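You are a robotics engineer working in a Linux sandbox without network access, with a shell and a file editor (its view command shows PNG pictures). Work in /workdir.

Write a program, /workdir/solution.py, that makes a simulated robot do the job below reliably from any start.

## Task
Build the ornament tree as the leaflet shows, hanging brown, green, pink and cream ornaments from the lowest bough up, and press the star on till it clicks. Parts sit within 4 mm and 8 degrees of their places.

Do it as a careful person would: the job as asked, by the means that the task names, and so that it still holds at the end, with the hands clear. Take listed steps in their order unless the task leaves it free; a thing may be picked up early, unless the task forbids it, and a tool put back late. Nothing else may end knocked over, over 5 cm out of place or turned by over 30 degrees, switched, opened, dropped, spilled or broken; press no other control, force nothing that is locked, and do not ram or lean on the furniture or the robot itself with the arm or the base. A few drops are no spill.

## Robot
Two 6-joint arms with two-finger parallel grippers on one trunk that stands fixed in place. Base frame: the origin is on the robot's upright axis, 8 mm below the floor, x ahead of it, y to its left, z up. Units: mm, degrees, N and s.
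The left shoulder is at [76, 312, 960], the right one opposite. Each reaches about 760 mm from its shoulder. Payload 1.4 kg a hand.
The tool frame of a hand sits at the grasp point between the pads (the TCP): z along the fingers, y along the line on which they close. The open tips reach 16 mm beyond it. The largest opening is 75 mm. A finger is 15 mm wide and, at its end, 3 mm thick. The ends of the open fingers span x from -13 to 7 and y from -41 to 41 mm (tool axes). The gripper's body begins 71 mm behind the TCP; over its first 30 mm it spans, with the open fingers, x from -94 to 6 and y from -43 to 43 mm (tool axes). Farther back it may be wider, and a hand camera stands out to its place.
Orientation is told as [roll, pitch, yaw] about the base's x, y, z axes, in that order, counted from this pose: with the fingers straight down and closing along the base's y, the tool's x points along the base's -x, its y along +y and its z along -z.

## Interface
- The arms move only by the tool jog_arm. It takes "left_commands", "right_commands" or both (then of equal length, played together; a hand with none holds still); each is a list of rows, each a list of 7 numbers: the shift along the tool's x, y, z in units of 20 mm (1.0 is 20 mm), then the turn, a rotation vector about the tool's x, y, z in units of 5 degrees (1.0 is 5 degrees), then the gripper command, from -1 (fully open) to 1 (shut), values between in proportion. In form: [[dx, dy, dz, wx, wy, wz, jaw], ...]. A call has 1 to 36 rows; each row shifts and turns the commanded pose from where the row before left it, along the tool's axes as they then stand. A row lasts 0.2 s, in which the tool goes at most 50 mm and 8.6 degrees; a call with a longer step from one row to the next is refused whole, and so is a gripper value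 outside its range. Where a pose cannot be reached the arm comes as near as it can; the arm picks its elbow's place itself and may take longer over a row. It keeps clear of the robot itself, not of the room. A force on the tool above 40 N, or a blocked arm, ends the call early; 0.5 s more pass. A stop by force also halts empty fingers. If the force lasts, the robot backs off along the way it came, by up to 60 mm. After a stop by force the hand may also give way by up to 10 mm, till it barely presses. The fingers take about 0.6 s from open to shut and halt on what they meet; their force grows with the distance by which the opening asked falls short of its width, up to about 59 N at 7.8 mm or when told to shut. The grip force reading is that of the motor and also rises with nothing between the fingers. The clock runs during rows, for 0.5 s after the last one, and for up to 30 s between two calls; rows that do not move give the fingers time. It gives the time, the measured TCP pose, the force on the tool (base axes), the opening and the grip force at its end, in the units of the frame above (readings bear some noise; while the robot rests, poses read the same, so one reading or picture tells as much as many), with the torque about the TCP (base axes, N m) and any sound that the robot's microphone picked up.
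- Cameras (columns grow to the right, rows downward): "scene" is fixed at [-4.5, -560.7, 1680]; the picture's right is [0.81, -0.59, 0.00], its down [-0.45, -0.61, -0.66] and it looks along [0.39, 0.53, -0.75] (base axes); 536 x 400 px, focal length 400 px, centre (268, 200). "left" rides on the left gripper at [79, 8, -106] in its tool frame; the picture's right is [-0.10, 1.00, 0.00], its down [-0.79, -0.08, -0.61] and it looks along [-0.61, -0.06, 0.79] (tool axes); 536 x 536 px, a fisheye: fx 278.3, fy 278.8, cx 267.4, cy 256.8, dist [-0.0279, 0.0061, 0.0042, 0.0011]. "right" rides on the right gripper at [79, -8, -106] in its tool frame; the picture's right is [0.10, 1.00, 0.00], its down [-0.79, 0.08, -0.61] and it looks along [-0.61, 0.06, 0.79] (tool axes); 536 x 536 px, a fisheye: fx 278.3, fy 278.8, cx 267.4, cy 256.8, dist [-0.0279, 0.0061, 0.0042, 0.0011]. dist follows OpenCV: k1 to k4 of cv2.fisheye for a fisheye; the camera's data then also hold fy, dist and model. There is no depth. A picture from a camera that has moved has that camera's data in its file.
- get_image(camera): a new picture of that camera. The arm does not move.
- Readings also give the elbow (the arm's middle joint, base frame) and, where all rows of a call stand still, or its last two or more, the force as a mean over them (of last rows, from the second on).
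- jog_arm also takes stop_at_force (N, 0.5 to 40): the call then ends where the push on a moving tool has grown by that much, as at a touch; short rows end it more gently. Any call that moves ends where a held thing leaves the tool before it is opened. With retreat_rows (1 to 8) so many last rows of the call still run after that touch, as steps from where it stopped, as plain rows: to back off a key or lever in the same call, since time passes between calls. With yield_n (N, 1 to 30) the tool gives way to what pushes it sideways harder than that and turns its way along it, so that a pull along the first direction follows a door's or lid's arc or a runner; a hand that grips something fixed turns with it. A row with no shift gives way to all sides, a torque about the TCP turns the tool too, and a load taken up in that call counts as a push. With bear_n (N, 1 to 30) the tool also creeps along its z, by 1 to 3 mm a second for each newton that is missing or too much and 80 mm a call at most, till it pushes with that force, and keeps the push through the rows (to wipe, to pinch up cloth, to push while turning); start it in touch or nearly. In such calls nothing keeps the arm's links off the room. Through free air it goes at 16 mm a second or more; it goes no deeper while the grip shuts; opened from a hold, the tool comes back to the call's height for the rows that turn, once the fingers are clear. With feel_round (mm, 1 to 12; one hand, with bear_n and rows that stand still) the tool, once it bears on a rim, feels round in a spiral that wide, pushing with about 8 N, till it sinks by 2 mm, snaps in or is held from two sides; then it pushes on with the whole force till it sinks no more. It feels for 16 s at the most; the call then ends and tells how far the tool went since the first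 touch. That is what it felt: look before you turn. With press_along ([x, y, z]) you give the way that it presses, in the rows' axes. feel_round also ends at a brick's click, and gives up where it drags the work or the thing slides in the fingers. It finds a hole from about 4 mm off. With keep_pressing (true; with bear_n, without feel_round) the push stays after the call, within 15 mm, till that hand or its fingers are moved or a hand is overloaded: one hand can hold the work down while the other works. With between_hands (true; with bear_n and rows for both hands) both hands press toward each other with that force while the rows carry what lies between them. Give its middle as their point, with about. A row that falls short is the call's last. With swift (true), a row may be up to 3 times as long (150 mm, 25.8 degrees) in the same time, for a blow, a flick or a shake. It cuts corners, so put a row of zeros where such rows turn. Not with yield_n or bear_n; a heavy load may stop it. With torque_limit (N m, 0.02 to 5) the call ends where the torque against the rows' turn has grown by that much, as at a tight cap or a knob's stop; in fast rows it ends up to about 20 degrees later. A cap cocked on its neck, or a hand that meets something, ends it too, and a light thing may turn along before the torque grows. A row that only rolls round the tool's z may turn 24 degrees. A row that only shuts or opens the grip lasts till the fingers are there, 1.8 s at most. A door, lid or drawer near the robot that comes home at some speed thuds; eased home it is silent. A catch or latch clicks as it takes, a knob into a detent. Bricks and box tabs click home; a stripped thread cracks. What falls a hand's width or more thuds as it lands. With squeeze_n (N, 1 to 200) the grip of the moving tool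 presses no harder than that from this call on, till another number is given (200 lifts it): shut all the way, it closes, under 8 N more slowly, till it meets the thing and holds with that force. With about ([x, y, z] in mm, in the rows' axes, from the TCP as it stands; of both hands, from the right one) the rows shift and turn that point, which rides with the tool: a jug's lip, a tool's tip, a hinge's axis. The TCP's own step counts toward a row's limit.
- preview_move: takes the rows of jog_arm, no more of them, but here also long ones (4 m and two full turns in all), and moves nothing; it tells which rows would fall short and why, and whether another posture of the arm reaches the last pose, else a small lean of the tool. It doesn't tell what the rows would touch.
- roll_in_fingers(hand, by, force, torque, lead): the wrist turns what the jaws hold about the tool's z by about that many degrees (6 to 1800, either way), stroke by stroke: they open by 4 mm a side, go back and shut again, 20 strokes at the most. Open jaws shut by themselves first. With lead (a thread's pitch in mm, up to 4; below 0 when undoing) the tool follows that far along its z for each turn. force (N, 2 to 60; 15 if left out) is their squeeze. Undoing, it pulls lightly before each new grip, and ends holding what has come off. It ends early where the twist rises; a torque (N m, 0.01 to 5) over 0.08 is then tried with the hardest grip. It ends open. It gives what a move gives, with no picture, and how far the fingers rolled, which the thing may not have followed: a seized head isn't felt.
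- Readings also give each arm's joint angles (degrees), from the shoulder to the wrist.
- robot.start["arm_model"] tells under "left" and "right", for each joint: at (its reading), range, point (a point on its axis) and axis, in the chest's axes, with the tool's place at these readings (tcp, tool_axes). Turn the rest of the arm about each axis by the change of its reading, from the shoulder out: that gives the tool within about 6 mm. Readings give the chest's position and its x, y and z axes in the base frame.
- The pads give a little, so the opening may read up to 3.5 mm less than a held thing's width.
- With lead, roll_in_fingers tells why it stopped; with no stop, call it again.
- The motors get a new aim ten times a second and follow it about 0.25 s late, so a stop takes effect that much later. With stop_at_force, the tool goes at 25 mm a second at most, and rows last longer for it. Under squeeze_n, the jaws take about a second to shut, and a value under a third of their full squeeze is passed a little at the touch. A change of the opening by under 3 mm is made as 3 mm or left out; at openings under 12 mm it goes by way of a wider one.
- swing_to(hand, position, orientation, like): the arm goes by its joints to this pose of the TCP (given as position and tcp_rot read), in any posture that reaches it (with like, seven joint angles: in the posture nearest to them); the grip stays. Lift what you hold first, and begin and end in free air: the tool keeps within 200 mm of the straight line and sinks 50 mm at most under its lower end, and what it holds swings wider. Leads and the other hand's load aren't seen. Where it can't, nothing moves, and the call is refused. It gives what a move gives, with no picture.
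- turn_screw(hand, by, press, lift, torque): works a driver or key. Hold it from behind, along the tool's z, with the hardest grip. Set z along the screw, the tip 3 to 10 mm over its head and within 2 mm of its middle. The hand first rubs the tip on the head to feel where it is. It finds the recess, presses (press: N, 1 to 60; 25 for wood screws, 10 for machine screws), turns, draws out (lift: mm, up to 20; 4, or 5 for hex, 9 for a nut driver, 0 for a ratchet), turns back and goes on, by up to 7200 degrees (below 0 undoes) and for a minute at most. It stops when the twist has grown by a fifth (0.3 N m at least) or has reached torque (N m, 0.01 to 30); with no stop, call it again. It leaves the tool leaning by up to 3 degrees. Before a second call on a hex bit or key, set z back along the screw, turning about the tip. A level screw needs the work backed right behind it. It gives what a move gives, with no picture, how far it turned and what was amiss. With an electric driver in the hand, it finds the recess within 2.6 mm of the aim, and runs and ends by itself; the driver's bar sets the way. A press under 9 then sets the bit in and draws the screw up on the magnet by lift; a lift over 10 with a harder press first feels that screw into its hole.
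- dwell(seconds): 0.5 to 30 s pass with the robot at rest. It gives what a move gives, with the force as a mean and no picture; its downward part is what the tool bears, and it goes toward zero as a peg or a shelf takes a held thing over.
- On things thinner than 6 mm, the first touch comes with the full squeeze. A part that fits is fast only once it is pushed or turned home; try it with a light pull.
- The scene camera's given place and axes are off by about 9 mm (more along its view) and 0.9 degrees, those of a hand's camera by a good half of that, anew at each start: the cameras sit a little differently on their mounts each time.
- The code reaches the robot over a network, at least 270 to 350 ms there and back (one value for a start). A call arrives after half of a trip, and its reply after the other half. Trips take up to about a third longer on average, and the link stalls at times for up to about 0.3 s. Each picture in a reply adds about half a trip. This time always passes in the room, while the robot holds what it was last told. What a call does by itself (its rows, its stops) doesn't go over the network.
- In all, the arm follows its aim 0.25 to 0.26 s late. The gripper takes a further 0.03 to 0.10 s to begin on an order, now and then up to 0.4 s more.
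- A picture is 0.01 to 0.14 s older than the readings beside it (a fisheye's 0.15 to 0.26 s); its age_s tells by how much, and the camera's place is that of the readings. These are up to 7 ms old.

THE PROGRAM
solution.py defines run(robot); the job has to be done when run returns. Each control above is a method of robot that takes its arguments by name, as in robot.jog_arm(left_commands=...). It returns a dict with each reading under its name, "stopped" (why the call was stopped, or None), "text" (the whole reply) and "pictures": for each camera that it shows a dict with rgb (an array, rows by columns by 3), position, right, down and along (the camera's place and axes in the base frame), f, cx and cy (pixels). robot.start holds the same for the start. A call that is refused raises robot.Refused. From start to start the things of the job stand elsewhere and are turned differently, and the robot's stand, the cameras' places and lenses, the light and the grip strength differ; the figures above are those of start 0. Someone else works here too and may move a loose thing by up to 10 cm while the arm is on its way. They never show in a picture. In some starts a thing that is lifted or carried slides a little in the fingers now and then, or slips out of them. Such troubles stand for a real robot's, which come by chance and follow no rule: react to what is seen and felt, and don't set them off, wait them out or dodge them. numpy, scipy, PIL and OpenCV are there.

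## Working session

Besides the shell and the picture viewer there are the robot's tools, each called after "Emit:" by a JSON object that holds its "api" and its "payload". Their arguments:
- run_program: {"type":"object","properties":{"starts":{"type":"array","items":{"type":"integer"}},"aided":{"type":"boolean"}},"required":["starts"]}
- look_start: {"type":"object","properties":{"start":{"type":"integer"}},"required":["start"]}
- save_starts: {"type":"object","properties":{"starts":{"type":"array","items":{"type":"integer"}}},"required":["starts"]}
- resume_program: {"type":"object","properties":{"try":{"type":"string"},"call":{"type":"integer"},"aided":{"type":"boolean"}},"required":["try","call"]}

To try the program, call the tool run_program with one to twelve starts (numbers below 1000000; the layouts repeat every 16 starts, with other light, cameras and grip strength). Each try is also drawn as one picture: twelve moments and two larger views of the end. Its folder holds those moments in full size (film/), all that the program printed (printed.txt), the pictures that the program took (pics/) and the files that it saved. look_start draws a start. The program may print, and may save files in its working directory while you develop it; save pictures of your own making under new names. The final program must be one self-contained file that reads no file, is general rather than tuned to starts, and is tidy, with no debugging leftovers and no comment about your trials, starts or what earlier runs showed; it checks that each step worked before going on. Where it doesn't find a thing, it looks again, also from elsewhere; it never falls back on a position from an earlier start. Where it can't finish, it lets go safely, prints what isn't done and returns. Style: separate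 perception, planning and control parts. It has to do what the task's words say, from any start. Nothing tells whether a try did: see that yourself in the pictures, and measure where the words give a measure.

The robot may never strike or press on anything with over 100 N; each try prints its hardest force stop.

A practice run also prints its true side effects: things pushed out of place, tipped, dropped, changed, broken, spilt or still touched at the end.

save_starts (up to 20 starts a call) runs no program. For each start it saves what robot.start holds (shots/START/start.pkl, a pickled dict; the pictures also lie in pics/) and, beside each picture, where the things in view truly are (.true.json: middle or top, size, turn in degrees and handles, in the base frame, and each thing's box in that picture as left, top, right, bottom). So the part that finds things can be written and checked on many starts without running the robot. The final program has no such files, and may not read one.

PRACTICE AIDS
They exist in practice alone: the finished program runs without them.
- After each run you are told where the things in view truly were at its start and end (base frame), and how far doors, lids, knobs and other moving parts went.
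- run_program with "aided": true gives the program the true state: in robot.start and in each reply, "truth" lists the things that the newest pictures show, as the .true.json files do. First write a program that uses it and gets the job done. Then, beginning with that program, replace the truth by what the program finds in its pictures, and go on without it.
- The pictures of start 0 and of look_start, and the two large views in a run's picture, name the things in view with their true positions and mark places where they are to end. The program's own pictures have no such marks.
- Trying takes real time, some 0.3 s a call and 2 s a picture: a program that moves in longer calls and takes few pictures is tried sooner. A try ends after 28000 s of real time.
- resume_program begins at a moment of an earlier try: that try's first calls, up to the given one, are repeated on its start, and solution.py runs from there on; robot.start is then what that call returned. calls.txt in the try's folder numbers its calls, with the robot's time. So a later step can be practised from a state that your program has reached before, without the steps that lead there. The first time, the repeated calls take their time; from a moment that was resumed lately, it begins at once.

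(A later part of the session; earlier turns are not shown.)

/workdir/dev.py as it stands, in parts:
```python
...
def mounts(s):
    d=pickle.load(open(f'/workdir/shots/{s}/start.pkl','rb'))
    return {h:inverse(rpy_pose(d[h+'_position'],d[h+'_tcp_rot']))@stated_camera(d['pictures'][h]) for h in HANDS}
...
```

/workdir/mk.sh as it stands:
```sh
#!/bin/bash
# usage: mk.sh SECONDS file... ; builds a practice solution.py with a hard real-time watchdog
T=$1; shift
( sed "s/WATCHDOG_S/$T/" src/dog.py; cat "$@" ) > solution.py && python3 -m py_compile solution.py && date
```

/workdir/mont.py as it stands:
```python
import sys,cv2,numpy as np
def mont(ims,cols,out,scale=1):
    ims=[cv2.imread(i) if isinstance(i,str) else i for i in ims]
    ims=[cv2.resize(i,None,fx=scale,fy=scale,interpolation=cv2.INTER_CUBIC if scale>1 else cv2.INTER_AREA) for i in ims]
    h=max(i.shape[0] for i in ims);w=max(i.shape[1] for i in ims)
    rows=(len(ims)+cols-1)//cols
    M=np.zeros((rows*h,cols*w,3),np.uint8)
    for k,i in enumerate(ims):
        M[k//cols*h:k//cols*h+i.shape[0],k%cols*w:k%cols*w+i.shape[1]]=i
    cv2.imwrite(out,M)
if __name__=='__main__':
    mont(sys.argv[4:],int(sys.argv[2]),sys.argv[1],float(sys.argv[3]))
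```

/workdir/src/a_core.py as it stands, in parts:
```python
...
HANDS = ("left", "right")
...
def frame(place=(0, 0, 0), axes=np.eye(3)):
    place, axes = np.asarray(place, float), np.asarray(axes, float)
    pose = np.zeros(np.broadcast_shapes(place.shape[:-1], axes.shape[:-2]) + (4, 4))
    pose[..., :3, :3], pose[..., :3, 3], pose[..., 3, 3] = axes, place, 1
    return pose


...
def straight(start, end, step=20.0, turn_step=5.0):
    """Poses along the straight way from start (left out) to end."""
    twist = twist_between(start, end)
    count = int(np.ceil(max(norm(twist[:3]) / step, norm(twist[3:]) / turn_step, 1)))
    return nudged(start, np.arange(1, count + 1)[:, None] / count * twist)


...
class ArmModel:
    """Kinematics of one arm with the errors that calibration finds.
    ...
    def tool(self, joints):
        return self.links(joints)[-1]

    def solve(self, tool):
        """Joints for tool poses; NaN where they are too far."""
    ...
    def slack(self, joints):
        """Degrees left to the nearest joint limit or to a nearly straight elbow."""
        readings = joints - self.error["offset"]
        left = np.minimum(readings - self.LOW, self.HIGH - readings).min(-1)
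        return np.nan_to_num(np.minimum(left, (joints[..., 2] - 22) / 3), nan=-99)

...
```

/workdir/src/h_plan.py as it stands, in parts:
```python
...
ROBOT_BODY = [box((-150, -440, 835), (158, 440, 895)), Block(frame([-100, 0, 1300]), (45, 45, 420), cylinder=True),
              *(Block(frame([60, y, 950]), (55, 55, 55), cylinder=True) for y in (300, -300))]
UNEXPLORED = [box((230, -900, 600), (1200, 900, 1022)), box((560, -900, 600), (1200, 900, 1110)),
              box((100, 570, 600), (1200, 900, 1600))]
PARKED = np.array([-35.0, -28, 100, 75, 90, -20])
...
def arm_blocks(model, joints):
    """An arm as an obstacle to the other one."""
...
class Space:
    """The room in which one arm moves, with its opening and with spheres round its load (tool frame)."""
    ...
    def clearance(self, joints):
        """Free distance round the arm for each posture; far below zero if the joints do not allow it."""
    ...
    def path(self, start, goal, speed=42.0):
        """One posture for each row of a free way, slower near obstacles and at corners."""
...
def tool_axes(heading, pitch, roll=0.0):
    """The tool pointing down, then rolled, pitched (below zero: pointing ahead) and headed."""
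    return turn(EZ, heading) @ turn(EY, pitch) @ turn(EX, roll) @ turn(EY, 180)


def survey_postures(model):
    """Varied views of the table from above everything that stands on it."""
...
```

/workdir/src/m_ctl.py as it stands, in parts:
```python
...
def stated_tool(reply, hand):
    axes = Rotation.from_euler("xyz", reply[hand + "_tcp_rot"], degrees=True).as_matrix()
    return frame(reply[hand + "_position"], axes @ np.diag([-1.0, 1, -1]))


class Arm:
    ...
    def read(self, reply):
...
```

```bash
cd /workdir; cat src/a_core.py src/b_cam.py
```

```text
"""Builds the ornament tree: trunk, crossed boughs, beads, ornaments and star.

The file has five parts: geometry and arm model, perception, planning, control
and the job itself.  Lengths are in mm, angles in degrees, poses 4x4 matrices.
"""
import itertools
import time
from dataclasses import dataclass, field
from functools import cache, cached_property

import cv2
import numpy as np
from scipy import ndimage, sparse
from scipy.sparse.csgraph import connected_components
from scipy.spatial import ConvexHull
from scipy.spatial.transform import Rotation

# =============================================================================
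# Geometry and arm model
# =============================================================================

HANDS = ("left", "right")
EX, EY, EZ = np.eye(3)


class Setback(Exception):
    """A step did not work out; it may be tried again."""


def norm(v):
    return np.linalg.norm(v, axis=-1)


def unit(v):
    v = np.asarray(v, float)
    return v / (norm(v)[..., None] + 1e-12)


def dot(a, b):
    return (a * b).sum(-1)


def angle(a, b):
    return np.degrees(np.arccos(np.clip(dot(unit(a), unit(b)), -1, 1)))


def wrap(degrees, period=360.0):
    return (degrees + period / 2) % period - period / 2


def bearing(v):
    return np.degrees(np.arctan2(v[..., 1], v[..., 0]))


def skew(v):
    return np.cross(np.eye(3), np.asarray(v, float)[..., None, :])


def rotation(vector):
    """Matrices of rotation vectors."""
    vector = np.radians(vector)
    size = norm(vector)[..., None, None] + 1e-12
    k = skew(vector) / size
    return np.eye(3) + np.sin(size) * k + (1 - np.cos(size)) * (k @ k)


def rotation_vector(matrix):
    flat = Rotation.from_matrix(matrix[..., :3, :3].reshape(-1, 3, 3))
    return flat.as_rotvec(degrees=True).reshape(matrix.shape[:-2] + (3,))


def frame(place=(0, 0, 0), axes=np.eye(3)):
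    place, axes = np.asarray(place, float), np.asarray(axes, float)
    pose = np.zeros(np.broadcast_shapes(place.shape[:-1], axes.shape[:-2]) + (4, 4))
    pose[..., :3, :3], pose[..., :3, 3], pose[..., 3, 3] = axes, place, 1
    return pose


def turn(axis, degrees):
    return frame(axes=rotation(np.asarray(degrees, float)[..., None] * axis))


def inverse(pose):
    back = np.swapaxes(pose[..., :3, :3], -1, -2)
    return frame(-(back @ pose[..., :3, 3:])[..., 0], back)


def apply(pose, points):
    """Points (n, 3) carried by poses (..., 4, 4), as (..., n, 3); or one point by one pose."""
    points = np.asarray(points, float)
    shift = pose[..., None, :3, 3] if points.ndim > 1 else pose[..., :3, 3]
    return points @ np.swapaxes(pose[..., :3, :3], -1, -2) + shift


def nudged(pose, twist):
    """The pose shifted by twist[:3] and turned about its own origin by twist[3:]."""
    twist = np.asarray(twist, float)
    return frame(pose[..., :3, 3] + twist[..., :3], rotation(twist[..., 3:]) @ pose[..., :3, :3])


def twist_between(start, end):
    return np.concatenate([end[..., :3, 3] - start[..., :3, 3], rotation_vector(end @ inverse(start))], -1)


def raised(pose, height):
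    return frame(np.asarray(height, float)[..., None] * EZ) @ pose


def straight(start, end, step=20.0, turn_step=5.0):
    """Poses along the straight way from start (left out) to end."""
    twist = twist_between(start, end)
    count = int(np.ceil(max(norm(twist[:3]) / step, norm(twist[3:]) / turn_step, 1)))
    return nudged(start, np.arange(1, count + 1)[:, None] / count * twist)


def axes_along(z, x_hint=EX):
    """Axes with the given z and an x as near to the hint as may be."""
    z = unit(z)
    y = unit(np.cross(z, x_hint) + 1e-6 * np.cross(z, [0.3, 0.8, 0.5]))
    return np.stack([np.cross(y, z), y, z + 0 * y], -1)


class ArmModel:
    """Kinematics of one arm with the errors that calibration finds.

    "Readings" are the motors' angles; "joints" are the links' true angles.
    """

    LOW = np.array([-148.0, -88, 2, -88, 2, -118])
    HIGH = np.array([173.0, 118, 175, 88, 178, 118])
    TOOL = frame([166.3, 0, -44], [[0, 0, 1], [0, 1, 0], [-1, 0, 0]])
    # Name: (usual value, spread) of each group of errors.
    ERRORS = {
        "offset": ([0] * 6, [1.5, 1, 1, 2, 1.5, 2.5]),
        "sag": ([0.04, 0.04, 0.25, 0.25], [0.02, 0.02, 0.08, 0.08]),
        "play": ([0.11, 0.11], [0.04, 0.04]),
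        "base": ([0] * 3, [7, 7, 7]),
        "lean": ([0] * 2, [0.1, 0.1]),
        "length": ([0] * 3, [0.7, 0.7, 0.4]),
        "mount": ([0] * 6, [4, 4, 4, 0.6, 0.6, 0.6]),
        "lens": ([0] * 3, [1.2, 1.2, 1.2]),
    }
    USUAL = np.concatenate([usual for usual, _ in ERRORS.values()])
    SPREAD = np.concatenate([spread for _, spread in ERRORS.values()])

    def __init__(self, hand, errors=USUAL):
        self.side = 1 if hand == "left" else -1
        self.set_errors(errors)

    def set_errors(self, errors):
        self.errors = np.array(errors, float)
        ends = np.cumsum([len(usual) for usual, _ in self.ERRORS.values()])
        self.error = dict(zip(self.ERRORS, np.split(self.errors, ends[:-1])))
        self.base = frame([60, 300 * self.side, 960] + self.error["base"], rotation([*self.error["lean"], 0]))
        self.upper, self.fore, self.wrist = [264, 245, 74.1] + self.error["length"]

    def links(self, joints):
        """Poses of shoulder, upper arm, forearm, the two wrist links and the tool."""
        q = np.moveaxis(np.asarray(joints, float), -1, 0)
        shoulder = self.base @ turn(EZ, -self.side * q[0])
        upper = shoulder @ frame([20, 0, 0]) @ turn(EY, q[1])
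        fore = upper @ frame([0, 0, self.upper]) @ turn(EY, q[2] - 90)
        wrist = fore @ frame([self.fore, 0, 60]) @ turn(EY, q[3])
        swivel = wrist @ frame([self.wrist, 0, 0]) @ turn(EZ, self.side * (q[4] - 90))
        return shoulder, upper, fore, wrist, swivel, swivel @ turn(EX, -self.side * q[5]) @ self.TOOL

    def tool(self, joints):
        return self.links(joints)[-1]

    def solve(self, tool):
        """Joints for tool poses; NaN where they are too far."""
        swivel = inverse(self.base) @ tool @ inverse(self.TOOL)
        heading = bearing(swivel[..., :3, 3])
        m = turn(EZ, -heading) @ swivel
        pitch = np.arctan2(-m[..., 2, 0], m[..., 0, 0])
        yaw = np.arcsin(np.clip(m[..., 1, 0], -1, 1))
        roll = np.arctan2(-m[..., 1, 2], m[..., 1, 1])
        out = m[..., 0, 3] - 20 - self.wrist * np.cos(pitch)
        up = m[..., 2, 3] + self.wrist * np.sin(pitch)
        a, b = self.upper, np.hypot(self.fore, 60)
        cosine = (out ** 2 + up ** 2 - a * a - b * b) / (2 * a * b)
        bend = np.arccos(np.where(abs(cosine) <= 1, cosine, np.nan))
        lift = np.arctan2(out, up) - np.arctan2(b * np.sin(bend), a + b * np.cos(bend))
        lift, elbow, pitch, yaw, roll = np.degrees([lift, bend + np.arctan2(60, self.fore), pitch, yaw, roll])
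        return np.stack([-self.side * heading, lift, elbow, pitch - lift - elbow + 90,
                         90 + self.side * yaw, -self.side * roll], -1)

    def slack(self, joints):
        """Degrees left to the nearest joint limit or to a nearly straight elbow."""
        readings = joints - self.error["offset"]
        left = np.minimum(readings - self.LOW, self.HIGH - readings).min(-1)
        return np.nan_to_num(np.minimum(left, (joints[..., 2] - 22) / 3), nan=-99)

    def deflection(self, joints):
        """Joints less readings: offsets, and sag and play under the links' weights."""
        links = self.links(joints)
        weights = [(14.4, [0, 0, 132]), (9.8, [122, 0, 30]), (4.6, [37, 0, 0]), (3.9, [20, 0, 0]), (7.4, [-44, 0, -95])]
        torque = np.zeros(np.shape(joints))
        for k, axis in enumerate([EY, EY, EY, self.side * EZ], 1):
            lever = sum(weight * (apply(link, centre) - links[k][..., :3, 3])
                        for link, (weight, centre) in zip(links[k:], weights[k - 1:]))
            torque[..., k] = dot(np.cross(lever, -EZ), links[k][..., :3, :3] @ axis) / 1000
        return (self.error["offset"] + torque * [0, *self.error["sag"], 0]
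                + np.tanh(torque / 0.05) * [0, 0, 0, *self.error["play"], 0])

    def joints(self, readings):
        return readings + self.deflection(readings)

    def readings(self, joints):
        return joints - self.deflection(joints - self.deflection(joints))


@dataclass
class Block:
    """An obstacle: a box, or a cylinder about z, grown by a radius."""

    pose: np.ndarray
    half: tuple = (0, 0, 0)
    radius: float = 0.0
    cylinder: bool = False

    def distance(self, points):
        local = abs((points - self.pose[:3, 3]) @ self.pose[:3, :3])
        if self.cylinder:
            beyond = np.stack([norm(local[..., :2]) - self.half[0], local[..., 2] - self.half[2]], -1)
        else:
            beyond = local - self.half
        return norm(np.maximum(beyond, 0)) + np.minimum(beyond.max(-1), 0) - self.radius

    def carried(self, pose):
        return Block(pose @ self.pose, self.half, self.radius, self.cylinder)


def box(low, high):
    return Block(frame(np.add(low, high) / 2), np.subtract(high, low) / 2)


# =============================================================================
# Perception: pictures and calibration
# =============================================================================

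# Tool frame, y counted from the inner face: the edge that the camera sees of a fingertip, and a finger's corners.
FINGERTIP = np.array([[-43.3, 1.76, -28.5], [-15, -0.1, 2.5], [-4, 0.15, 15.3],
                      [5, 0.2, 14.6], [8.3, 1.5, 12.5], [8.4, 6.5, -15.4]])
FINGER_CORNERS = np.vstack([FINGERTIP, [[9, 23, -55], [11, 23, -70], [12, 2, -70], [-70, 3, -65], [-70, 23, -70]]])


def along_line(corners, spacing):
    """Evenly spread points on a polyline, and its direction at each."""
    steps = np.diff(corners, axis=0)
    ends = np.cumsum(norm(steps))
    count = max(2, round(ends[-1] / spacing))
    run = (np.arange(count) + 0.5) * ends[-1] / count
    leg = np.searchsorted(ends, run)
    return corners[leg + 1] - (ends[leg] - run)[:, None] * unit(steps[leg]), unit(steps[leg])


def sample(image, pixels):
    """Interpolated values of an image at pixels (..., 2); zero outside it."""
    flat = np.asarray(pixels, np.float32).reshape(-1, 2)
    padded = np.pad(flat, ((0, 1024 - len(flat) % 1024), (0, 0))).reshape(-1, 1024, 2)
    values = cv2.remap(image, padded, None, cv2.INTER_LINEAR).reshape((-1,) + image.shape[2:])
    return values[:len(flat)].reshape(np.shape(pixels)[:-1] + image.shape[2:])


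def stated_camera(data):
    u, _, v = np.linalg.svd(np.column_stack([data["right"], data["down"], data["along"]]))
    return frame(data["position"], u @ v)


class Picture:
    """A hand camera's picture, placed by the calibrated model of its arm."""

    def __init__(self, hand, data, mount, opening, model):
        self.hand, self.mount, self.opening = hand, mount, opening
        self.rgb = np.ascontiguousarray(data["rgb"], np.uint8)
        self.stated_lens = np.array([data["f"], data["fy"], data["cx"], data["cy"]])
        self.distortion = np.r_[np.asarray(data["dist"])[::-1], 1]
        self.readings = ArmModel(hand).solve(stated_camera(data) @ inverse(mount))
        self.place(model)

    def place(self, model):
        self.tool = model.tool(model.joints(self.readings))
        self.pose = self.tool @ nudged(self.mount, model.error["mount"])
        self.lens = self.stated_lens + model.error["lens"][[0, 0, 1, 2]]

    def move_to(self, pose):
        self.tool, self.pose = pose @ inverse(self.pose) @ self.tool, pose

    @property
    def eye(self):
        return self.pose[:3, 3]

    def project(self, points):
        local = (points - self.eye) @ self.pose[:3, :3]
        off_axis = norm(local[..., :2]) + 1e-9
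        theta = np.arctan2(off_axis, local[..., 2])
        scale = theta * np.polyval(self.distortion, theta ** 2) / off_axis
        return local[..., :2] * scale[..., None] * self.lens[:2] + self.lens[2:]

    def rays(self, pixels):
        flat = (np.asarray(pixels, float) - self.lens[2:]) / self.lens[:2]
        theta = radius = norm(flat)[..., None] + 1e-9
        for _ in range(6):
            theta = radius / np.polyval(self.distortion, theta ** 2)
        return np.concatenate([flat / radius * np.sin(theta), np.cos(theta)], -1) @ self.pose[:3, :3].T

    @cached_property
    def free(self):
        """Mask of the pixels that show the room rather than the hand or the lens's rim."""
        mask = np.zeros(self.rgb.shape[:2], np.uint8)
        cv2.circle(mask, np.int32(self.lens[2:]), 288, 1, -1)
        side, half = (1 if self.hand == "left" else -1), self.opening / 2
        carriage = itertools.product((-5, 10), (side * (half + 21), side * (half - 36)), (-67, -76))
        body = itertools.product((-90, 4), (-45, 45), (-74, -93))
        wrist = itertools.product((-70, -16), (-29, 29), (-90, -190))
        fingers = [(FINGER_CORNERS + half * EY) * [1, sign, 1] for sign in (1, -1)]
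        for corners in (*fingers, carriage, body, wrist):
            edges = [np.linspace(a, b, 5) for a, b in itertools.combinations(corners, 2)]
            pixels = self.project(apply(self.tool, np.concatenate(edges)))
            cv2.fillConvexPoly(mask, cv2.convexHull(np.int32(np.round(pixels))), 0)
        return mask
```

```bash
cd /workdir; cat src/c_cal.py src/h_plan.py
```

```text
def keypoints(picture):
    grey = cv2.cvtColor(picture.rgb, cv2.COLOR_RGB2GRAY)
    mask = cv2.erode(picture.free, np.ones((35, 35), np.uint8))
    found, descriptors = cv2.SIFT_create(900, contrastThreshold=0.02).detectAndCompute(grey, mask)
    small = [k for k, point in enumerate(found) if point.size < 14]
    if not small:
        return np.zeros((0, 2)), np.zeros((0, 128))
    descriptors = descriptors[small]
    return np.array([found[k].pt for k in small]) - 0.25, np.sqrt(descriptors / descriptors.sum(1, keepdims=True))


def match_keypoints(first, second, rays_first, rays_second):
    """Index pairs of mutually best descriptors that fit one rigid motion."""
    if min(len(first), len(second)) < 14:
        return np.zeros((0, 2), int)
    distance = np.sqrt(np.maximum(2 - 2 * first @ second.T, 0))
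    best, nearest = distance.argmin(1), np.partition(distance, 1, axis=1)
    clear = (nearest[:, 0] < 0.78 * nearest[:, 1]) & (distance.argmin(0)[best] == np.arange(len(best)))
    pairs = np.column_stack([np.flatnonzero(clear), best[clear]])
    if len(pairs) < 14:
        return pairs[:0]
    a, b = rays_first[pairs[:, 0]], rays_second[pairs[:, 1]]
    _, fits = cv2.findEssentialMat(a[:, :2] / a[:, 2:], b[:, :2] / b[:, 2:], np.eye(3), cv2.RANSAC, 0.999, 0.004)
    return pairs[fits.ravel() > 0] if fits is not None and np.count_nonzero(fits) >= 12 else pairs[:0]


def sum_by(index, values):
    total = np.zeros((index.max() + 1,) + values.shape[1:])
    np.add.at(total, index, values)
    return total


def landmarks(pictures):
    """Points seen in several pictures: their places, and picture, point and pixel of each sighting."""
    pixels, descriptors = zip(*map(keypoints, pictures))
    rays = [picture.rays(uv) for picture, uv in zip(pictures, pixels)]
    local = [ray @ picture.pose[:3, :3] for picture, ray in zip(pictures, rays)]
    first = np.cumsum([0] + [len(uv) for uv in pixels])
    pairs = np.concatenate([match_keypoints(descriptors[i], descriptors[j], local[i], local[j]) + first[[i, j]]
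                            for i, j in itertools.combinations(range(len(pictures)), 2)])
    _, point = connected_components(sparse.coo_matrix((np.ones(len(pairs)), pairs.T), (first[-1],) * 2), False)
    view = np.repeat(np.arange(len(pictures)), np.diff(first))
    rays, eyes = np.concatenate(rays), np.array([picture.eye for picture in pictures])[view]
    weight = np.ones(len(view))
    for _ in range(6):
        across = (np.eye(3) - rays[:, :, None] * rays[:, None]) * weight[:, None, None]
        normal = sum_by(point, across) + 1e-9 * np.eye(3)
        places = np.linalg.solve(normal, sum_by(point, across @ eyes[..., None]))[..., 0]
        miss = angle(places[point] - eyes, rays)
        weight = 1 / (1 + (miss / 2) ** 2)
    firm = np.linalg.eigvalsh(normal)[:, 0] > 0.002 * sum_by(point, weight)
    keep = (miss < 8) & (firm & (sum_by(point, 1.0 * (miss < 4)) >= 3))[point]
    kept, point = np.unique(point[keep], return_inverse=True)
    return places[kept], view[keep], point, np.concatenate(pixels)[keep]


def model_slopes(picture, errors):
    """How a picture's pose (6), lens (3) and mount (6) change with each error of its arm."""
    states = []
    for changed in np.vstack([errors, errors + 0.01 * np.eye(len(errors))]):
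        model = ArmModel(picture.hand, changed)
        pose = model.tool(model.joints(picture.readings)) @ nudged(picture.mount, model.error["mount"])
        states.append((pose, np.r_[model.error["lens"], model.error["mount"]]))
    poses, rest = map(np.array, zip(*states))
    return np.column_stack([twist_between(poses[0], poses[1:]), rest[1:] - rest[0]]).T / 0.01


def pixel_slopes(picture, points):
    """Pixels of points, and their slopes by the point's place and by the camera's pose and lens."""
    pixels = picture.project(points)
    by_place = np.stack([picture.project(points + 0.01 * axis) - pixels for axis in np.eye(3)], -1) / 0.01
    by_turn = by_place @ skew(np.radians(points - picture.eye))
    by_lens = np.stack([(pixels - picture.lens[2:]) / picture.lens[:2], 0 * pixels + [1, 0], 0 * pixels + [0, 1]], -1)
    return pixels, by_place, np.concatenate([-by_place, by_turn, by_lens], -1)


def finger_misses(pictures, reach):
    """How far the open fingertips' edges are drawn off the seen ones, and the slopes by mount and lens."""
    grey = cv2.GaussianBlur(np.float32(np.mean([picture.rgb.mean(2) for picture in pictures], 0)), (0, 0), 0.7)
    picture, offsets = pictures[0], np.arange(-reach, reach, 0.1)
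    rows, misses = [], []
    for sign in (1, -1):
        edge = apply(picture.tool, (FINGERTIP + picture.opening / 2 * EY) * [1, sign, 1])
        points, tangents = along_line(edge, 3)
        pixels, _, slopes = pixel_slopes(picture, points)
        outward = unit(picture.project(points + 0.1 * tangents) - pixels)[:, ::-1] * [sign, -sign]
        inside, outside = (sample(grey, pixels[:, None] + outward[:, None] * (offsets[:, None] + d)) for d in (-0.7, 0.7))
        miss = -offsets[(outside - inside).argmax(1)]
        weight = 1.2 / np.sqrt(1 + (6 * miss / reach) ** 2)
        slopes = (outward[:, None] @ slopes)[:, 0] * weight[:, None]
        axes = picture.tool[:3, :3]
        rows.append(np.column_stack([slopes[:, :3] @ axes, slopes[:, 3:6] @ axes, slopes[:, 6:]]))
        misses.append(miss * weight)
    return np.concatenate(rows), np.concatenate(misses)


def calibrate(pictures, models):
    """Fits both arms' errors to landmarks and finger outlines; gives the landmarks that fit well."""
    places, view, point, seen = landmarks(pictures)
    if len(places) < 30:
        raise Setback("too few landmarks to calibrate by")
    count, size = len(pictures), len(ArmModel.USUAL)
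    arm = [HANDS.index(picture.hand) for picture in pictures]
    usual = np.r_[ArmModel.USUAL, ArmModel.USUAL, np.zeros(7 * count)]
    stiffness = np.r_[ArmModel.SPREAD, ArmModel.SPREAD, np.tile([0.4] * 3 + [0.04] * 3 + [0.11], count)] ** -2.0
    state = np.r_[models["left"].errors, models["right"].errors, np.zeros(7 * count)]
    # Besides its arm's errors, each picture has a small shift and turn and some play in the first joint.
    chain = np.zeros((count, 9, len(state)))
    for k, picture in enumerate(pictures):
        slopes = model_slopes(picture, models[picture.hand].errors)
        chain[k, :, arm[k] * size:(arm[k] + 1) * size] = slopes[:9]
        chain[k, :6, 2 * size + 7 * k:2 * size + 7 * k + 7] = np.column_stack([np.eye(6), slopes[:6, 0]])

    def blocks(values, columns, width):
        shape = (values.shape[0] * values.shape[1], width * values.shape[2])
        return sparse.bsr_matrix((values, columns, np.arange(len(values) + 1)), shape).tocsr()

    def adopt():
        for k, hand in enumerate(HANDS):
            models[hand].set_errors(state[k * size:(k + 1) * size])
        for k, picture in enumerate(pictures):
            picture.place(models[picture.hand])
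            picture.move_to(nudged(picture.pose, chain[k, :6, 2 * size:] @ state[2 * size:]))

    for tolerance in (12, 8, 6, 4, 3, 2, 1.5, 1, 1, 0.7, 0.7, 0.7):
        adopt()
        parts = [pixel_slopes(picture, places[point[view == k]]) for k, picture in enumerate(pictures)]
        pixels, by_place, by_camera = map(np.concatenate, zip(*parts))
        miss = norm(pixels - seen)
        weight = (2 / np.sqrt(1 + (miss / tolerance) ** 2))[:, None, None]
        by_place, residual = by_place * weight, ((pixels - seen) * weight[:, 0]).ravel()
        cameras, points = blocks(by_camera * weight, view, count), blocks(by_place, point, len(places))
        spread = np.linalg.inv(sum_by(point, np.swapaxes(by_place, 1, 2) @ by_place) + 1e-4 * np.eye(3))
        freedom, coupling = blocks(spread, np.arange(len(places)), len(places)), cameras.T @ points
        flat = chain.reshape(9 * count, -1)
        normal = flat.T @ ((cameras.T @ cameras - coupling @ freedom @ coupling.T) @ flat) + np.diag(stiffness)
        slope = flat.T @ (cameras.T @ residual - coupling @ (freedom @ (points.T @ residual)))
        for k, hand in enumerate(HANDS):
            rows, misses = finger_misses([p for p in pictures if p.hand == hand], 3 + 2 * tolerance)
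            own = slice((k + 1) * size - 9, (k + 1) * size)
            normal[own, own] += rows.T @ rows
            slope[own] += rows.T @ misses
        step = -np.linalg.solve(normal, slope + stiffness * (state - usual))
        places = places - (freedom @ (points.T @ residual + coupling.T @ (flat @ step))).reshape(-1, 3)
        state += step
    adopt()
    for picture in pictures:
        del picture.free
    if np.median(miss) > 1:
        raise Setback("the pictures do not agree with one another")
    return places[(sum_by(point, 1.0 * (miss < 1)) >= 3) & (np.trace(spread, axis1=1, axis2=2) < 50)]


# =============================================================================
# Planning: clearance and paths
# =============================================================================

ROBOT_BODY = [box((-150, -440, 835), (158, 440, 895)), Block(frame([-100, 0, 1300]), (45, 45, 420), cylinder=True),
              *(Block(frame([60, y, 950]), (55, 55, 55), cylinder=True) for y in (300, -300))]
UNEXPLORED = [box((230, -900, 600), (1200, 900, 1022)), box((560, -900, 600), (1200, 900, 1110)),
              box((100, 570, 600), (1200, 900, 1600))]
PARKED = np.array([-35.0, -28, 100, 75, 90, -20])
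FAR = 45.0


@cache
def hand_spheres(side, opening):
    """Spheres (x, y, z, radius) that fill the gripper and its camera, in the tool frame."""
    spheres = []
    for z, back, thickness in ((13.8, -5, 3), (7, -11, 3.7), (0, -17, 4.5), (-8, -25, 5.5), (-16, -32, 7),
                               (-26, -41, 11), (-38, -53, 15), (-50, -70, 19), (-62, -96, 23)):
        radius, front = thickness / 2, 8 - z / 14
        for x in np.linspace(back + radius, front - radius, round((front - back) / max(thickness, 6.5))):
            spheres += [(x, sign * (opening / 2 + radius), z, radius) for sign in (1, -1)]
    spheres += [(x, y, -82, 16) for x in (-80, -56, -32, -6) for y in (-30, -10, 10, 30)]
    spheres += [(x, y, -80, 12) for x in (-87, -1) for y in (-37, 37)]
    spheres += [(-44, 0, z, 33) for z in (-110, -138, -166)] + [(-82, 0, -104, 18)]
    spheres += [(x, 5 * side, -124, 8) for x in (0, 15, 30, 45, 60)] + [(88, 9 * side, -120, 20)]
    return np.array(spheres, float)


LINK_SPHERES = {
    1: np.array([(0, 0, 170, 40), (0, 0, 264, 58)], float),
    2: np.array([(40, 0, 45, 55), (100, 0, 60, 40), (150, 0, 60, 40), (200, 0, 60, 40)], float),
    3: np.array([(0, 0, 0, 46), (30, 0, 45, 36), (74, 0, 52, 35), (74, 0, 78, 35)], float),
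}


def carried_spheres(pose, spheres):
    centres = apply(pose, spheres[:, :3])
    return np.concatenate([centres, np.broadcast_to(spheres[:, 3:], centres.shape[:-1] + (1,))], -1)


def gaps(spheres, blocks):
    """Each sphere's distance to the nearest block, up to FAR."""
    flat = spheres.reshape(-1, 4)
    x, y, z, radius = np.float32(flat.T, order="C")
    nearest = np.full(len(flat), FAR)
    for block in blocks:
        centre = np.float32(block.pose[:3, 3])
        extent = np.float32(abs(block.pose[:3, :3]) @ block.half + block.radius + FAR)
        near = np.flatnonzero((abs(z - centre[2]) - radius < extent[2]) & (abs(y - centre[1]) - radius < extent[1]))
        near = near[abs(x[near] - centre[0]) - radius[near] < extent[0]]
        if len(near):
            nearest[near] = np.minimum(nearest[near], block.distance(flat[near, :3]) - flat[near, 3])
    return nearest.reshape(spheres.shape[:-1])


def arm_blocks(model, joints):
    """An arm as an obstacle to the other one."""
    links = model.links(joints)
    spheres = np.concatenate([carried_spheres(links[k], spheres) for k, spheres in LINK_SPHERES.items()])
    hand = [box((-45, -50, -30), (12, 50, 18)), box((-98, -62, -95), (14, 62, -30)),
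            box((-96, -34, -200), (-10, 34, -95)), box((-10, -30, -140), (108, 30, -100))]
    return [Block(frame(s[:3]), radius=s[3] + 10) for s in spheres] + [block.carried(links[-1]) for block in hand]


@dataclass
class Space:
    """The room in which one arm moves, with its opening and with spheres round its load (tool frame)."""

    model: ArmModel
    blocks: list
    opening: float = 75.0
    load: np.ndarray = field(default_factory=lambda: np.zeros((0, 4)))

    def spheres(self, links):
        hand = np.vstack([hand_spheres(self.model.side, round(self.opening)), self.load])
        return np.concatenate([carried_spheres(links[k], s) for k, s in (*LINK_SPHERES.items(), (5, hand))], -2)

    def clearance(self, joints):
        """Free distance round the arm for each posture; far below zero if the joints do not allow it."""
        allowed = self.model.slack(joints) > 1
        links = self.model.links(joints[allowed])
        spheres = self.spheres(links)
        hand = spheres[:, sum(map(len, LINK_SPHERES.values())):]
        beside = (hand[..., :3] - links[1][:, None, :3, 3]) @ links[1][:, :3, :3]
        beside[..., 2] -= np.clip(beside[..., 2], 0, 264)
        result = np.full(allowed.shape, -99.0)
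        result[allowed] = np.minimum(gaps(spheres, self.blocks).min(-1), (norm(beside) - hand[..., 3]).min(-1) - 50)
        return result

    def travel_of(self, joints):
        """How far any part of the arm goes from each posture to the next."""
        return norm(np.diff(self.spheres(self.model.links(joints))[..., :3], axis=0)).max(-1)

    def between(self, start, end):
        return np.linspace(start, end, int(self.travel_of(np.linspace(start, end, 5)).sum() / 9) + 2)

    def corners(self, start, goal):
        """Postures joined by free straight legs, found by growing random trees from both ends."""
        ends = np.array([start, goal])
        at_ends = self.clearance(ends)
        places = self.model.tool(ends)[:, :3, 3]

        def free_part(a, b):
            joints = self.between(a, b)
            away = norm(self.model.tool(joints)[:, None, :3, 3] - places) + abs(joints[:, None] - ends).max(-1)
            free = self.clearance(joints) >= np.minimum((at_ends - 1.5 + 0.08 * away).min(1), 16)
            return joints[:np.argmin(np.r_[True, free[1:], False])], free[1:].all()

        if free_part(start, goal)[1]:
            return ends
        random = np.random.default_rng(0)
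        trees = [[[start]], [[goal]]]
        for step in range(500):
            own, other = trees[step % 2], trees[1 - step % 2]
            if random.random() < 0.7:
                twist = np.r_[random.normal([0, 0, 90], 60), random.normal(0, 20, 3)] * random.uniform(0.3, 1.5)
                aim = self.model.solve(nudged(self.model.tool(own[random.integers(len(own))][-1]), twist))
            else:
                aim = random.uniform([-70, -30, 50, 0, 50, -100], [70, 40, 130, 85, 130, 100])
            if np.isnan(aim).any():
                continue
            branch = min(own, key=lambda way: norm(way[-1] - aim))
            reached, _ = free_part(branch[-1], aim)
            if len(reached) < 3:
                continue
            own.append(branch + [reached[-1]])
            facing = min(other, key=lambda way: norm(way[-1] - reached[-1]) * random.uniform(0.6, 1))
            if free_part(reached[-1], facing[-1])[1]:
                way = (own[-1] + facing[::-1])[::-1 if step % 2 else 1]
                way = [q for a, b in itertools.pairwise(way) for q in np.linspace(a, b, 4)[:-1]] + [goal]
                kept = [0]
                for k in range(len(way) - 1):
                    if k == kept[-1]:
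                        kept.append(next((j for j in range(len(way) - 1, k + 1, -1) if free_part(way[k], way[j])[1]), k + 1))
                return np.array(way)[kept]
        raise Setback("found no free way for the arm")

    def path(self, start, goal, speed=42.0):
        """One posture for each row of a free way, slower near obstacles and at corners."""
        rows = []
        for a, b in itertools.pairwise(self.corners(start, goal)):
            joints = self.between(a, b)
            steps = self.travel_of(joints)
            run = np.r_[0, np.cumsum(steps)]
            pace = np.clip(np.minimum(1.2 * self.clearance(joints), 10 + np.minimum(run, 0.5 * (run[-1] - run))), 8, speed)
            clock = np.r_[0, np.cumsum(steps / pace[1:] + 1e-6)]
            share = np.interp(np.linspace(0, clock[-1], int(clock[-1]) + 2)[1:], clock, np.linspace(0, 1, len(clock)))
            rows.append(a + share[:, None] * (b - a))
        return np.concatenate(rows)


def tool_axes(heading, pitch, roll=0.0):
    """The tool pointing down, then rolled, pitched (below zero: pointing ahead) and headed."""
    return turn(EZ, heading) @ turn(EY, pitch) @ turn(EX, roll) @ turn(EY, 180)


def survey_postures(model):
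    """Varied views of the table from above everything that stands on it."""
    views = [(300, 390, 1065, 25, -18, 0), (420, 400, 1065, 80, -20, -10), (420, 230, 1090, 55, -42, 10),
             (400, 300, 1062, 0, -16, 0), (320, 400, 1120, -20, -38, -12), (400, 380, 1065, -85, -22, 12),
             (350, 170, 1065, -105, -18, 12), (400, 110, 1065, -40, -24, 0), (340, 110, 1075, 25, -32, -12)]
    side = model.side
    return model.solve(np.array([frame([x, side * y, z]) @ tool_axes(side * heading, pitch, side * roll)
                                 for x, y, z, heading, pitch, roll in views]))
```

```bash
cd /workdir; cat src/m_ctl.py src/e4.py dev.py t1.py
```

```text
# =============================================================================
# Control
# =============================================================================

def stated_tool(reply, hand):
    axes = Rotation.from_euler("xyz", reply[hand + "_tcp_rot"], degrees=True).as_matrix()
    return frame(reply[hand + "_position"], axes @ np.diag([-1.0, 1, -1]))


class Arm:
    """One arm, commanded in true poses."""

    def __init__(self, robot, hand):
        self.robot, self.hand = robot, hand
        self.nominal, self.model = ArmModel(hand), ArmModel(hand)
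        self.mount = inverse(stated_tool(robot.start, hand)) @ stated_camera(robot.start["pictures"][hand])
        self.jaw = -1.0
        self.read(robot.start)

    def read(self, reply):
        self.reply = reply
        self.stated = stated_tool(reply, self.hand)
        self.readings = self.nominal.solve(self.stated)
        if np.isnan(self.readings).any():
            self.readings = np.delete(reply[self.hand + "_joint angles"], 2)
        self.opening = reply[self.hand + "_grip_width"]
        self.force = np.array(reply[self.hand + "_force"])

    @property
    def joints(self):
        return self.model.joints(self.readings)

    @property
    def tool(self):
        return self.model.tool(self.joints)

    def jog(self, rows, **options):
        self.read(self.robot.jog_arm(**{self.hand + "_commands": rows}, **options))
        return not self.reply["stopped"] and "out of reach" not in self.reply["text"]

    def still(self, count):
        return [[0.0] * 6 + [self.jaw]] * count

    def rows(self, poses):
        joints = self.model.solve(np.asarray(poses))
        if np.isnan(joints).any():
            raise Setback("a pose is out of reach")
        rows, last = [], self.stated
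        for goal in self.nominal.tool(self.model.readings(joints)):
            for pose in straight(last, goal, 48, 8.4):
                step, last = inverse(last) @ pose, pose
                rows.append(np.r_[step[:3, 3] / 20, rotation_vector(step) / 5, self.jaw].tolist())
        return rows

    def follow(self, poses, rest=0, **options):
        """Runs through the poses; tells whether it came to the end."""
        rows = self.rows(poses) + self.still(rest)
        return all(self.jog(rows[k:k + 36], **options) for k in range(0, len(rows), 36))

    def run_path(self, path):
        if not self.follow(self.model.tool(path), rest=1):
            raise Setback(f"the {self.hand} arm was held up on its way")

    def picture(self):
        data = self.robot.get_image(camera=self.hand)["pictures"][self.hand]
        return Picture(self.hand, data, self.mount, self.opening, self.model)


import pickle
def run(robot):
    arms={h:Arm(robot,h) for h in HANDS};P=[]
    def travel(a,q):
        o=arms[HANDS[a.hand=='left']];a.run_path(Space(a.model,ROBOT_BODY+UNEXPLORED+arm_blocks(o.model,o.joints)).path(a.joints,q));print(a.hand,a.reply['time_s'],a.tool[:3,3],a.force)
    try:
        for a in arms.values():
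            print(a.follow(straight(a.tool,frame([*a.tool[:2,3],1065])@tool_axes(0,-25))))
        for a in arms.values(): travel(a,PARKED)
        for a in arms.values():
            for q in survey_postures(a.model): travel(a,q);P.append(a.picture())
            travel(a,PARKED)
    finally:
        print(a.reply['text']);pickle.dump([p.__dict__ for p in P],open('pics.pkl','wb'))
import os
os.environ['OMP_NUM_THREADS']='1';os.environ['OPENBLAS_NUM_THREADS']='1'
import glob,pickle,json,sys
for _f in sorted(glob.glob('/workdir/src/[a-z]_*.py')): exec(compile(open(_f).read(),_f,'exec'))
np.set_printoptions(precision=2,suppress=True,linewidth=170)
from mont import mont
def rpy_pose(p,r): return frame(p,Rotation.from_euler('xyz',r,degrees=True).as_matrix()@np.diag([-1.,1,-1]))
def mounts(s):
    d=pickle.load(open(f'/workdir/shots/{s}/start.pkl','rb'))
    return {h:inverse(rpy_pose(d[h+'_position'],d[h+'_tcp_rot']))@stated_camera(d['pictures'][h]) for h in HANDS}
def crop(p,c,half,scale,pts=None,flip=True,gain=1):
    u=p.project(np.asarray(c,float)) if len(c)==3 else np.asarray(c,float);s=-scale if flip else scale;W=int(2*half*scale)
    M=np.array([[s,0,W/2-s*u[0]],[0,s,W/2-s*u[1]]]);im=cv2.warpAffine(cv2.convertScaleAbs(p.rgb[...,::-1],alpha=gain),M,(W,W),flags=cv2.INTER_CUBIC)
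    for k,P in enumerate(pts or []):
        P=np.atleast_2d(P);uv=p.project(P) if P.shape[-1]==3 else P
        for x in uv*s+M[:,2]:
            if abs(x).max()<1e4: cv2.circle(im,tuple(int(v) for v in np.round(x*4)),4,[(0,0,255),(255,255,0),(255,0,255),(0,255,0)][k%4],-1,cv2.LINE_AA,2)
    return im
def pics(path):
    out=[]
    for d in pickle.load(open(path,'rb')) if isinstance(path,str) else path:
        p=Picture.__new__(Picture);p.__dict__.update(d);out.append(p)
    return out
def ortho(p,origin,ax,ay,xr,yr,res=0.25,grid=10,gain=1):
    xs=np.arange(xr[0],xr[1],res);ys=np.arange(yr[1],yr[0],-res)
    uv=p.project(np.asarray(origin,float)+xs[None,:,None]*ax+ys[:,None,None]*ay).astype(np.float32)
    im=cv2.remap(cv2.convertScaleAbs(p.rgb[...,::-1],alpha=gain),uv,None,cv2.INTER_CUBIC)
    if grid:
        for x in range(int(np.ceil(xr[0]/grid))*grid,int(xr[1]),grid):
            for y in range(int(np.ceil(yr[0]/grid))*grid,int(yr[1]),grid):
                cv2.circle(im,(int(round((x-xr[0])/res)),int(round((yr[1]-y)/res))),2 if x%(5*grid)==0 and y%(5*grid)==0 else 1,(0,0,255) if x==0 or y==0 else (255,255,0),-1)
    return im
exec(open('dev.py').read())
m=ArmModel('left');r=ArmModel('right');S=Space(m,ROBOT_BODY+UNEXPLORED+arm_blocks(r,PARKED))
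q=np.vstack([PARKED,survey_postures(m),PARKED]);print(np.c_[q,m.slack(q),S.clearance(q)],m.tool(PARKED))
t=time.time();print([len(S.path(a,b)) for a,b in zip(q,q[1:])],time.time()-t)
for s in [*range(16),28]:
    d=pickle.load(open(f'shots/{s}/start.pkl','rb'))
    for h in HANDS:
        M=ArmModel(h);T=stated_tool(d,h);q=M.solve(straight(T,frame([*T[:2,3],1065])@tool_axes(0,-25)));print(round(M.slack(q).min()),round(Space(M,ROBOT_BODY).clearance(q).min()),end=' | ')
```

```bash
cd /workdir; sed -i 's/np.float32(flat.T, order="C")/np.ascontiguousarray(flat.T, np.float32)/' src/h_plan.py; timeout 300 python3 t1.py; ls v | head -80; cat mont.py; cat src/x12.py
```

```text
[[-35.   -28.   100.    75.    90.   -20.    13.    45.  ]
 [-20.38  -7.26  91.24  78.08  91.42   4.39   9.92  26.67]
 [-15.39  13.54  69.86  78.56 103.29  60.72   9.44  20.48]
 [ 23.77  31.99  40.43 110.87 132.86  83.91 -22.87 -99.  ]
 [ -0.    13.06  70.27  80.67  90.     0.     7.33  23.71]
 [-36.37   1.38  72.96  93.9   51.93 -56.45  -5.9  -99.  ]
 [-17.72  11.42  72.18  88.74  66.22 -98.76  -0.74 -99.  ]
 [ 23.57   0.9   84.16  79.86  74.46 -77.45   8.14  19.25]
 [ 28.38  17.06  65.71  73.67  85.3  -10.64  14.33  26.65]
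 [ 39.05  -1.75  87.33  67.91 112.03  55.34  20.09  30.25]
 [-35.   -28.   100.    75.    90.   -20.    13.    45.  ]] [[  -0.84   -0.3     0.45  220.75]
 [  -0.17    0.93    0.31  430.93]
 [  -0.51    0.19   -0.84 1101.74]
 [   0.      0.      0.      1.  ]]
a.png
b.png
c.png
import sys,cv2,numpy as np
def mont(ims,cols,out,scale=1):
    ims=[cv2.imread(i) if isinstance(i,str) else i for i in ims]
    ims=[cv2.resize(i,None,fx=scale,fy=scale,interpolation=cv2.INTER_CUBIC if scale>1 else cv2.INTER_AREA) for i in ims]
    h=max(i.shape[0] for i in ims);w=max(i.shape[1] for i in ims)
    rows=(len(ims)+cols-1)//cols
    M=np.zeros((rows*h,cols*w,3),np.uint8)
    for k,i in enumerate(ims):
        M[k//cols*h:k//cols*h+i.shape[0],k%cols*w:k%cols*w+i.shape[1]]=i
    cv2.imwrite(out,M)
if __name__=='__main__':
    mont(sys.argv[4:],int(sys.argv[2]),sys.argv[1],float(sys.argv[3]))
import pickle
np.set_printoptions(precision=1,suppress=True,linewidth=170)
ERR12={'left': [1.44, 0.376, 0.155, -2.548, 0.737, -1.852, 0.054, 0.017, 0.256, 0.211, 0.109, 0.117, -1.339, 1.179, -0.994, 0.018, -0.114, 0.521, -0.862, 0.385, -1.009, 0.896, -2.563, -1.114, -0.673, 0.061, -0.204, 1.004, 0.82], 'right': [-1.147, 0.427, 0.208, 0.652, -0.369, 2.508, 0.037, 0.036, 0.236, 0.429, 0.122, 0.12, 1.023, -0.998, 1.011, -0.002, 0.102, -0.424, -0.124, 0.207, -2.499, 8.288, 3.522, 0.549, -0.424, -0.248, 0.379, 0.615, 0.715]}
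def rpy_pose(p,r): return frame(p,Rotation.from_euler('xyz',r,degrees=True).as_matrix()@np.diag([-1.,1,-1]))
PICS=[]
def shot(a,tag=''):
    p=a.picture();PICS.append(dict(p.__dict__,tag=tag,tools={h:ARMS[h].tool for h in ARMS},opens={h:ARMS[h].opening for h in ARMS}));return p
def save(): pickle.dump(PICS,open('pics.pkl','wb'))
ARMS={}
def arms(robot):
    for h in HANDS: ARMS[h]=Arm(robot,h);ARMS[h].model.set_errors(ERR12[h])
    return ARMS['left'],ARMS['right']
def extra(r): return [l for l in r['text'].split('\n') if not l.startswith(('left_','right_','chest','time_s')) and 'allow a turn' not in l]
def go(a,T,step=40,ts=8,rest=1,tag='',**kw):
    if a.model.slack(a.model.solve(straight(a.tool,T))).min()<0.5: print('SKIP',tag,T[:3,3]);return False
    ok=a.follow(straight(a.tool,T,step,ts),rest,**kw);print(a.hand[0],tag,a.reply['time_s'],a.tool[:3,3],'err',twist_between(T,a.tool),'F',a.force,a.opening,a.reply['stopped'] or '',extra(a.reply) or '');return ok
def jaw(a,w,**kw):
    a.jaw=1-w/37.5;a.jog(a.still(1),**kw);print('jaw',w,a.reply['time_s'],a.opening,a.reply[a.hand+'_grasp_force'],extra(a.reply) or '')
def view(target,dist,yaw,pitch,aim=(-0.45,0,0.9),roll=0):
    R=rpy_pose([0,0,0],[roll,pitch,yaw])[:3,:3]
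    return frame(np.array(target,float)-R@unit(aim)*dist-R@[79,0,-106],R)Traceback (most recent call last):
  File "/workdir/t1.py", line 4, in <module>
    t=time.time();print([len(S.path(a,b)) for a,b in zip(q,q[1:])],time.time()-t)
                             ~~~~~~^^^^^
  File "/workdir/src/h_plan.py", line 141, in path
    for a, b in itertools.pairwise(self.corners(start, goal)):
                                   ~~~~~~~~~~~~^^^^^^^^^^^^^
  File "/workdir/src/h_plan.py", line 136, in corners
    raise Setback("found no free way for the arm")
Setback: found no free way for the arm
```

View /workdir/start0/pics/000_scene.png

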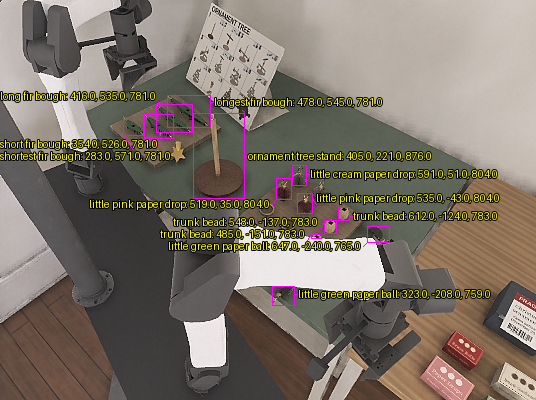

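```bash
cd /workdir; cat > t1.py <<'E'
exec(open('dev.py').read())
m=ArmModel('left');r=ArmModel('right');S=Space(m,ROBOT_BODY+UNEXPLORED+arm_blocks(r,PARKED));M=mounts(0)['left']
q=np.array([PARKED,[-20,-7,91,78,91,4],[-15,13,70,78,103,61],[5,14,60,70,115,80],[0,13,70,80,90,0],[-25,1,76,70,62,-40],[-18,11,72,82,68,-98],[24,1,84,80,74,-77],[28,17,66,74,85,-11],[39,-2,87,68,112,55],PARKED],float)
T=m.tool(q);C=T@M;hit=C[:,:3,3]+C[:,:3,2]*((750-C[:,2,3])/C[:,2,2])[:,None]
print(np.c_[m.slack(q),S.clearance(q),T[:,:3,3],C[:,:3,3],hit[:,:2]])
t=time.time();print([len(S.path(a,b)) for a,b in zip(q,q[1:])],time.time()-t)
for s in [*range(16),28]:
    d=pickle.load(open(f'shots/{s}/start.pkl','rb'))
    for h in HANDS:
        M=ArmModel(h);T=stated_tool(d,h);q=M.solve(straight(T,frame([*T[:2,3],1065])@tool_axes(0,-25)));print(round(M.slack(q).min()),round(Space(M,ROBOT_BODY).clearance(q).min()),end=' | ')
E
timeout 300 python3 t1.py
```

```text
[[  13.     45.    220.75  430.93 1101.74  105.39  391.48 1151.15 1078.35  718.74]
 [  10.     26.56  302.28  388.   1065.09  201.15  351.28 1140.8   738.52  545.1 ]
 [  10.     23.05  422.03  396.91 1068.24  376.22  294.41 1136.82  641.87  890.58]
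 [  12.67   41.04  500.6   292.58 1140.18  436.81  184.27 1179.   1166.47 1439.39]
 [   8.     25.58  403.46  300.   1063.88  297.52  307.42 1141.54  846.65  267.72]
 [  18.     45.    398.86  399.42 1122.75  282.02  454.21 1148.35 2230.19 -466.37]
 [   6.     24.27  423.85  395.2  1073.87  389.52  500.37 1145.06  580.31  -99.97]
 [   8.     19.56  348.17  166.64 1065.12  362.52  274.34 1139.3   281.73 -305.86]
 [  14.     25.1   399.05  112.78 1063.62  316.72  192.08 1128.74  809.59 -284.72]
 [  20.     33.19  340.    110.42 1078.07  218.2    86.58 1121.71 1301.49  299.11]
 [  13.     45.    220.75  430.93 1101.74  105.39  391.48 1151.15 1078.35  718.74]]
[6, 8, 6, 8, 7, 6, 12, 7, 7, 12] 0.04348421096801758
4 45 | 12 45 | 2 45 | 5 45 | 7 45 | 12 45 | 14 45 | 7 45 | 7 45 | 14 45 | 9 45 | 13 45 | 13 45 | 12 45 | 12 45 | 4 45 | 11 45 | 3 45 | 14 45 | 3 45 | 11 45 | 10 45 | 14 45 | 13 45 | 11 45 | 9 45 | 12 45 | 9 45 | 12 45 | 14 45 | 13 45 | 14 45 | 8 45 | 8 45 | 
```

```bash
cd /workdir; python3 - <<'E'
s=open('src/h_plan.py').read()
i=s.index('def survey_postures')
s=s[:i]
s=s.replace('FAR = 45.0','''SURVEY = np.array([[-20.0, -7, 91, 78, 91, 4], [-15, 13, 70, 78, 103, 61], [5, 14, 66, 78, 112, 75],
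                   [0, 13, 70, 80, 90, 0], [-25, 1, 80, 78, 66, -40], [-18, 11, 72, 82, 68, -98],
                   [24, 1, 84, 80, 74, -77], [28, 17, 66, 74, 85, -11], [39, -2, 87, 68, 112, 55]])
FAR = 45.0''')
open('src/h_plan.py','w').write(s)
s=open('src/e4.py').read().replace('survey_postures(a.model)','SURVEY')
open('src/e4.py','w').write(s)
E
cat > t1.py <<'E'
exec(open('dev.py').read())
m=ArmModel('left');r=ArmModel('right');S=Space(m,ROBOT_BODY+UNEXPLORED+arm_blocks(r,PARKED));print(S.clearance(SURVEY))
E
timeout 100 python3 t1.py; ./mk.sh 600 src/[a-z]_*.py src/e4.py
```

```text
[26.56 23.05 38.74 25.58 45.   24.27 19.56 25.1  33.19]
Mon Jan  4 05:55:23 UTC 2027
```

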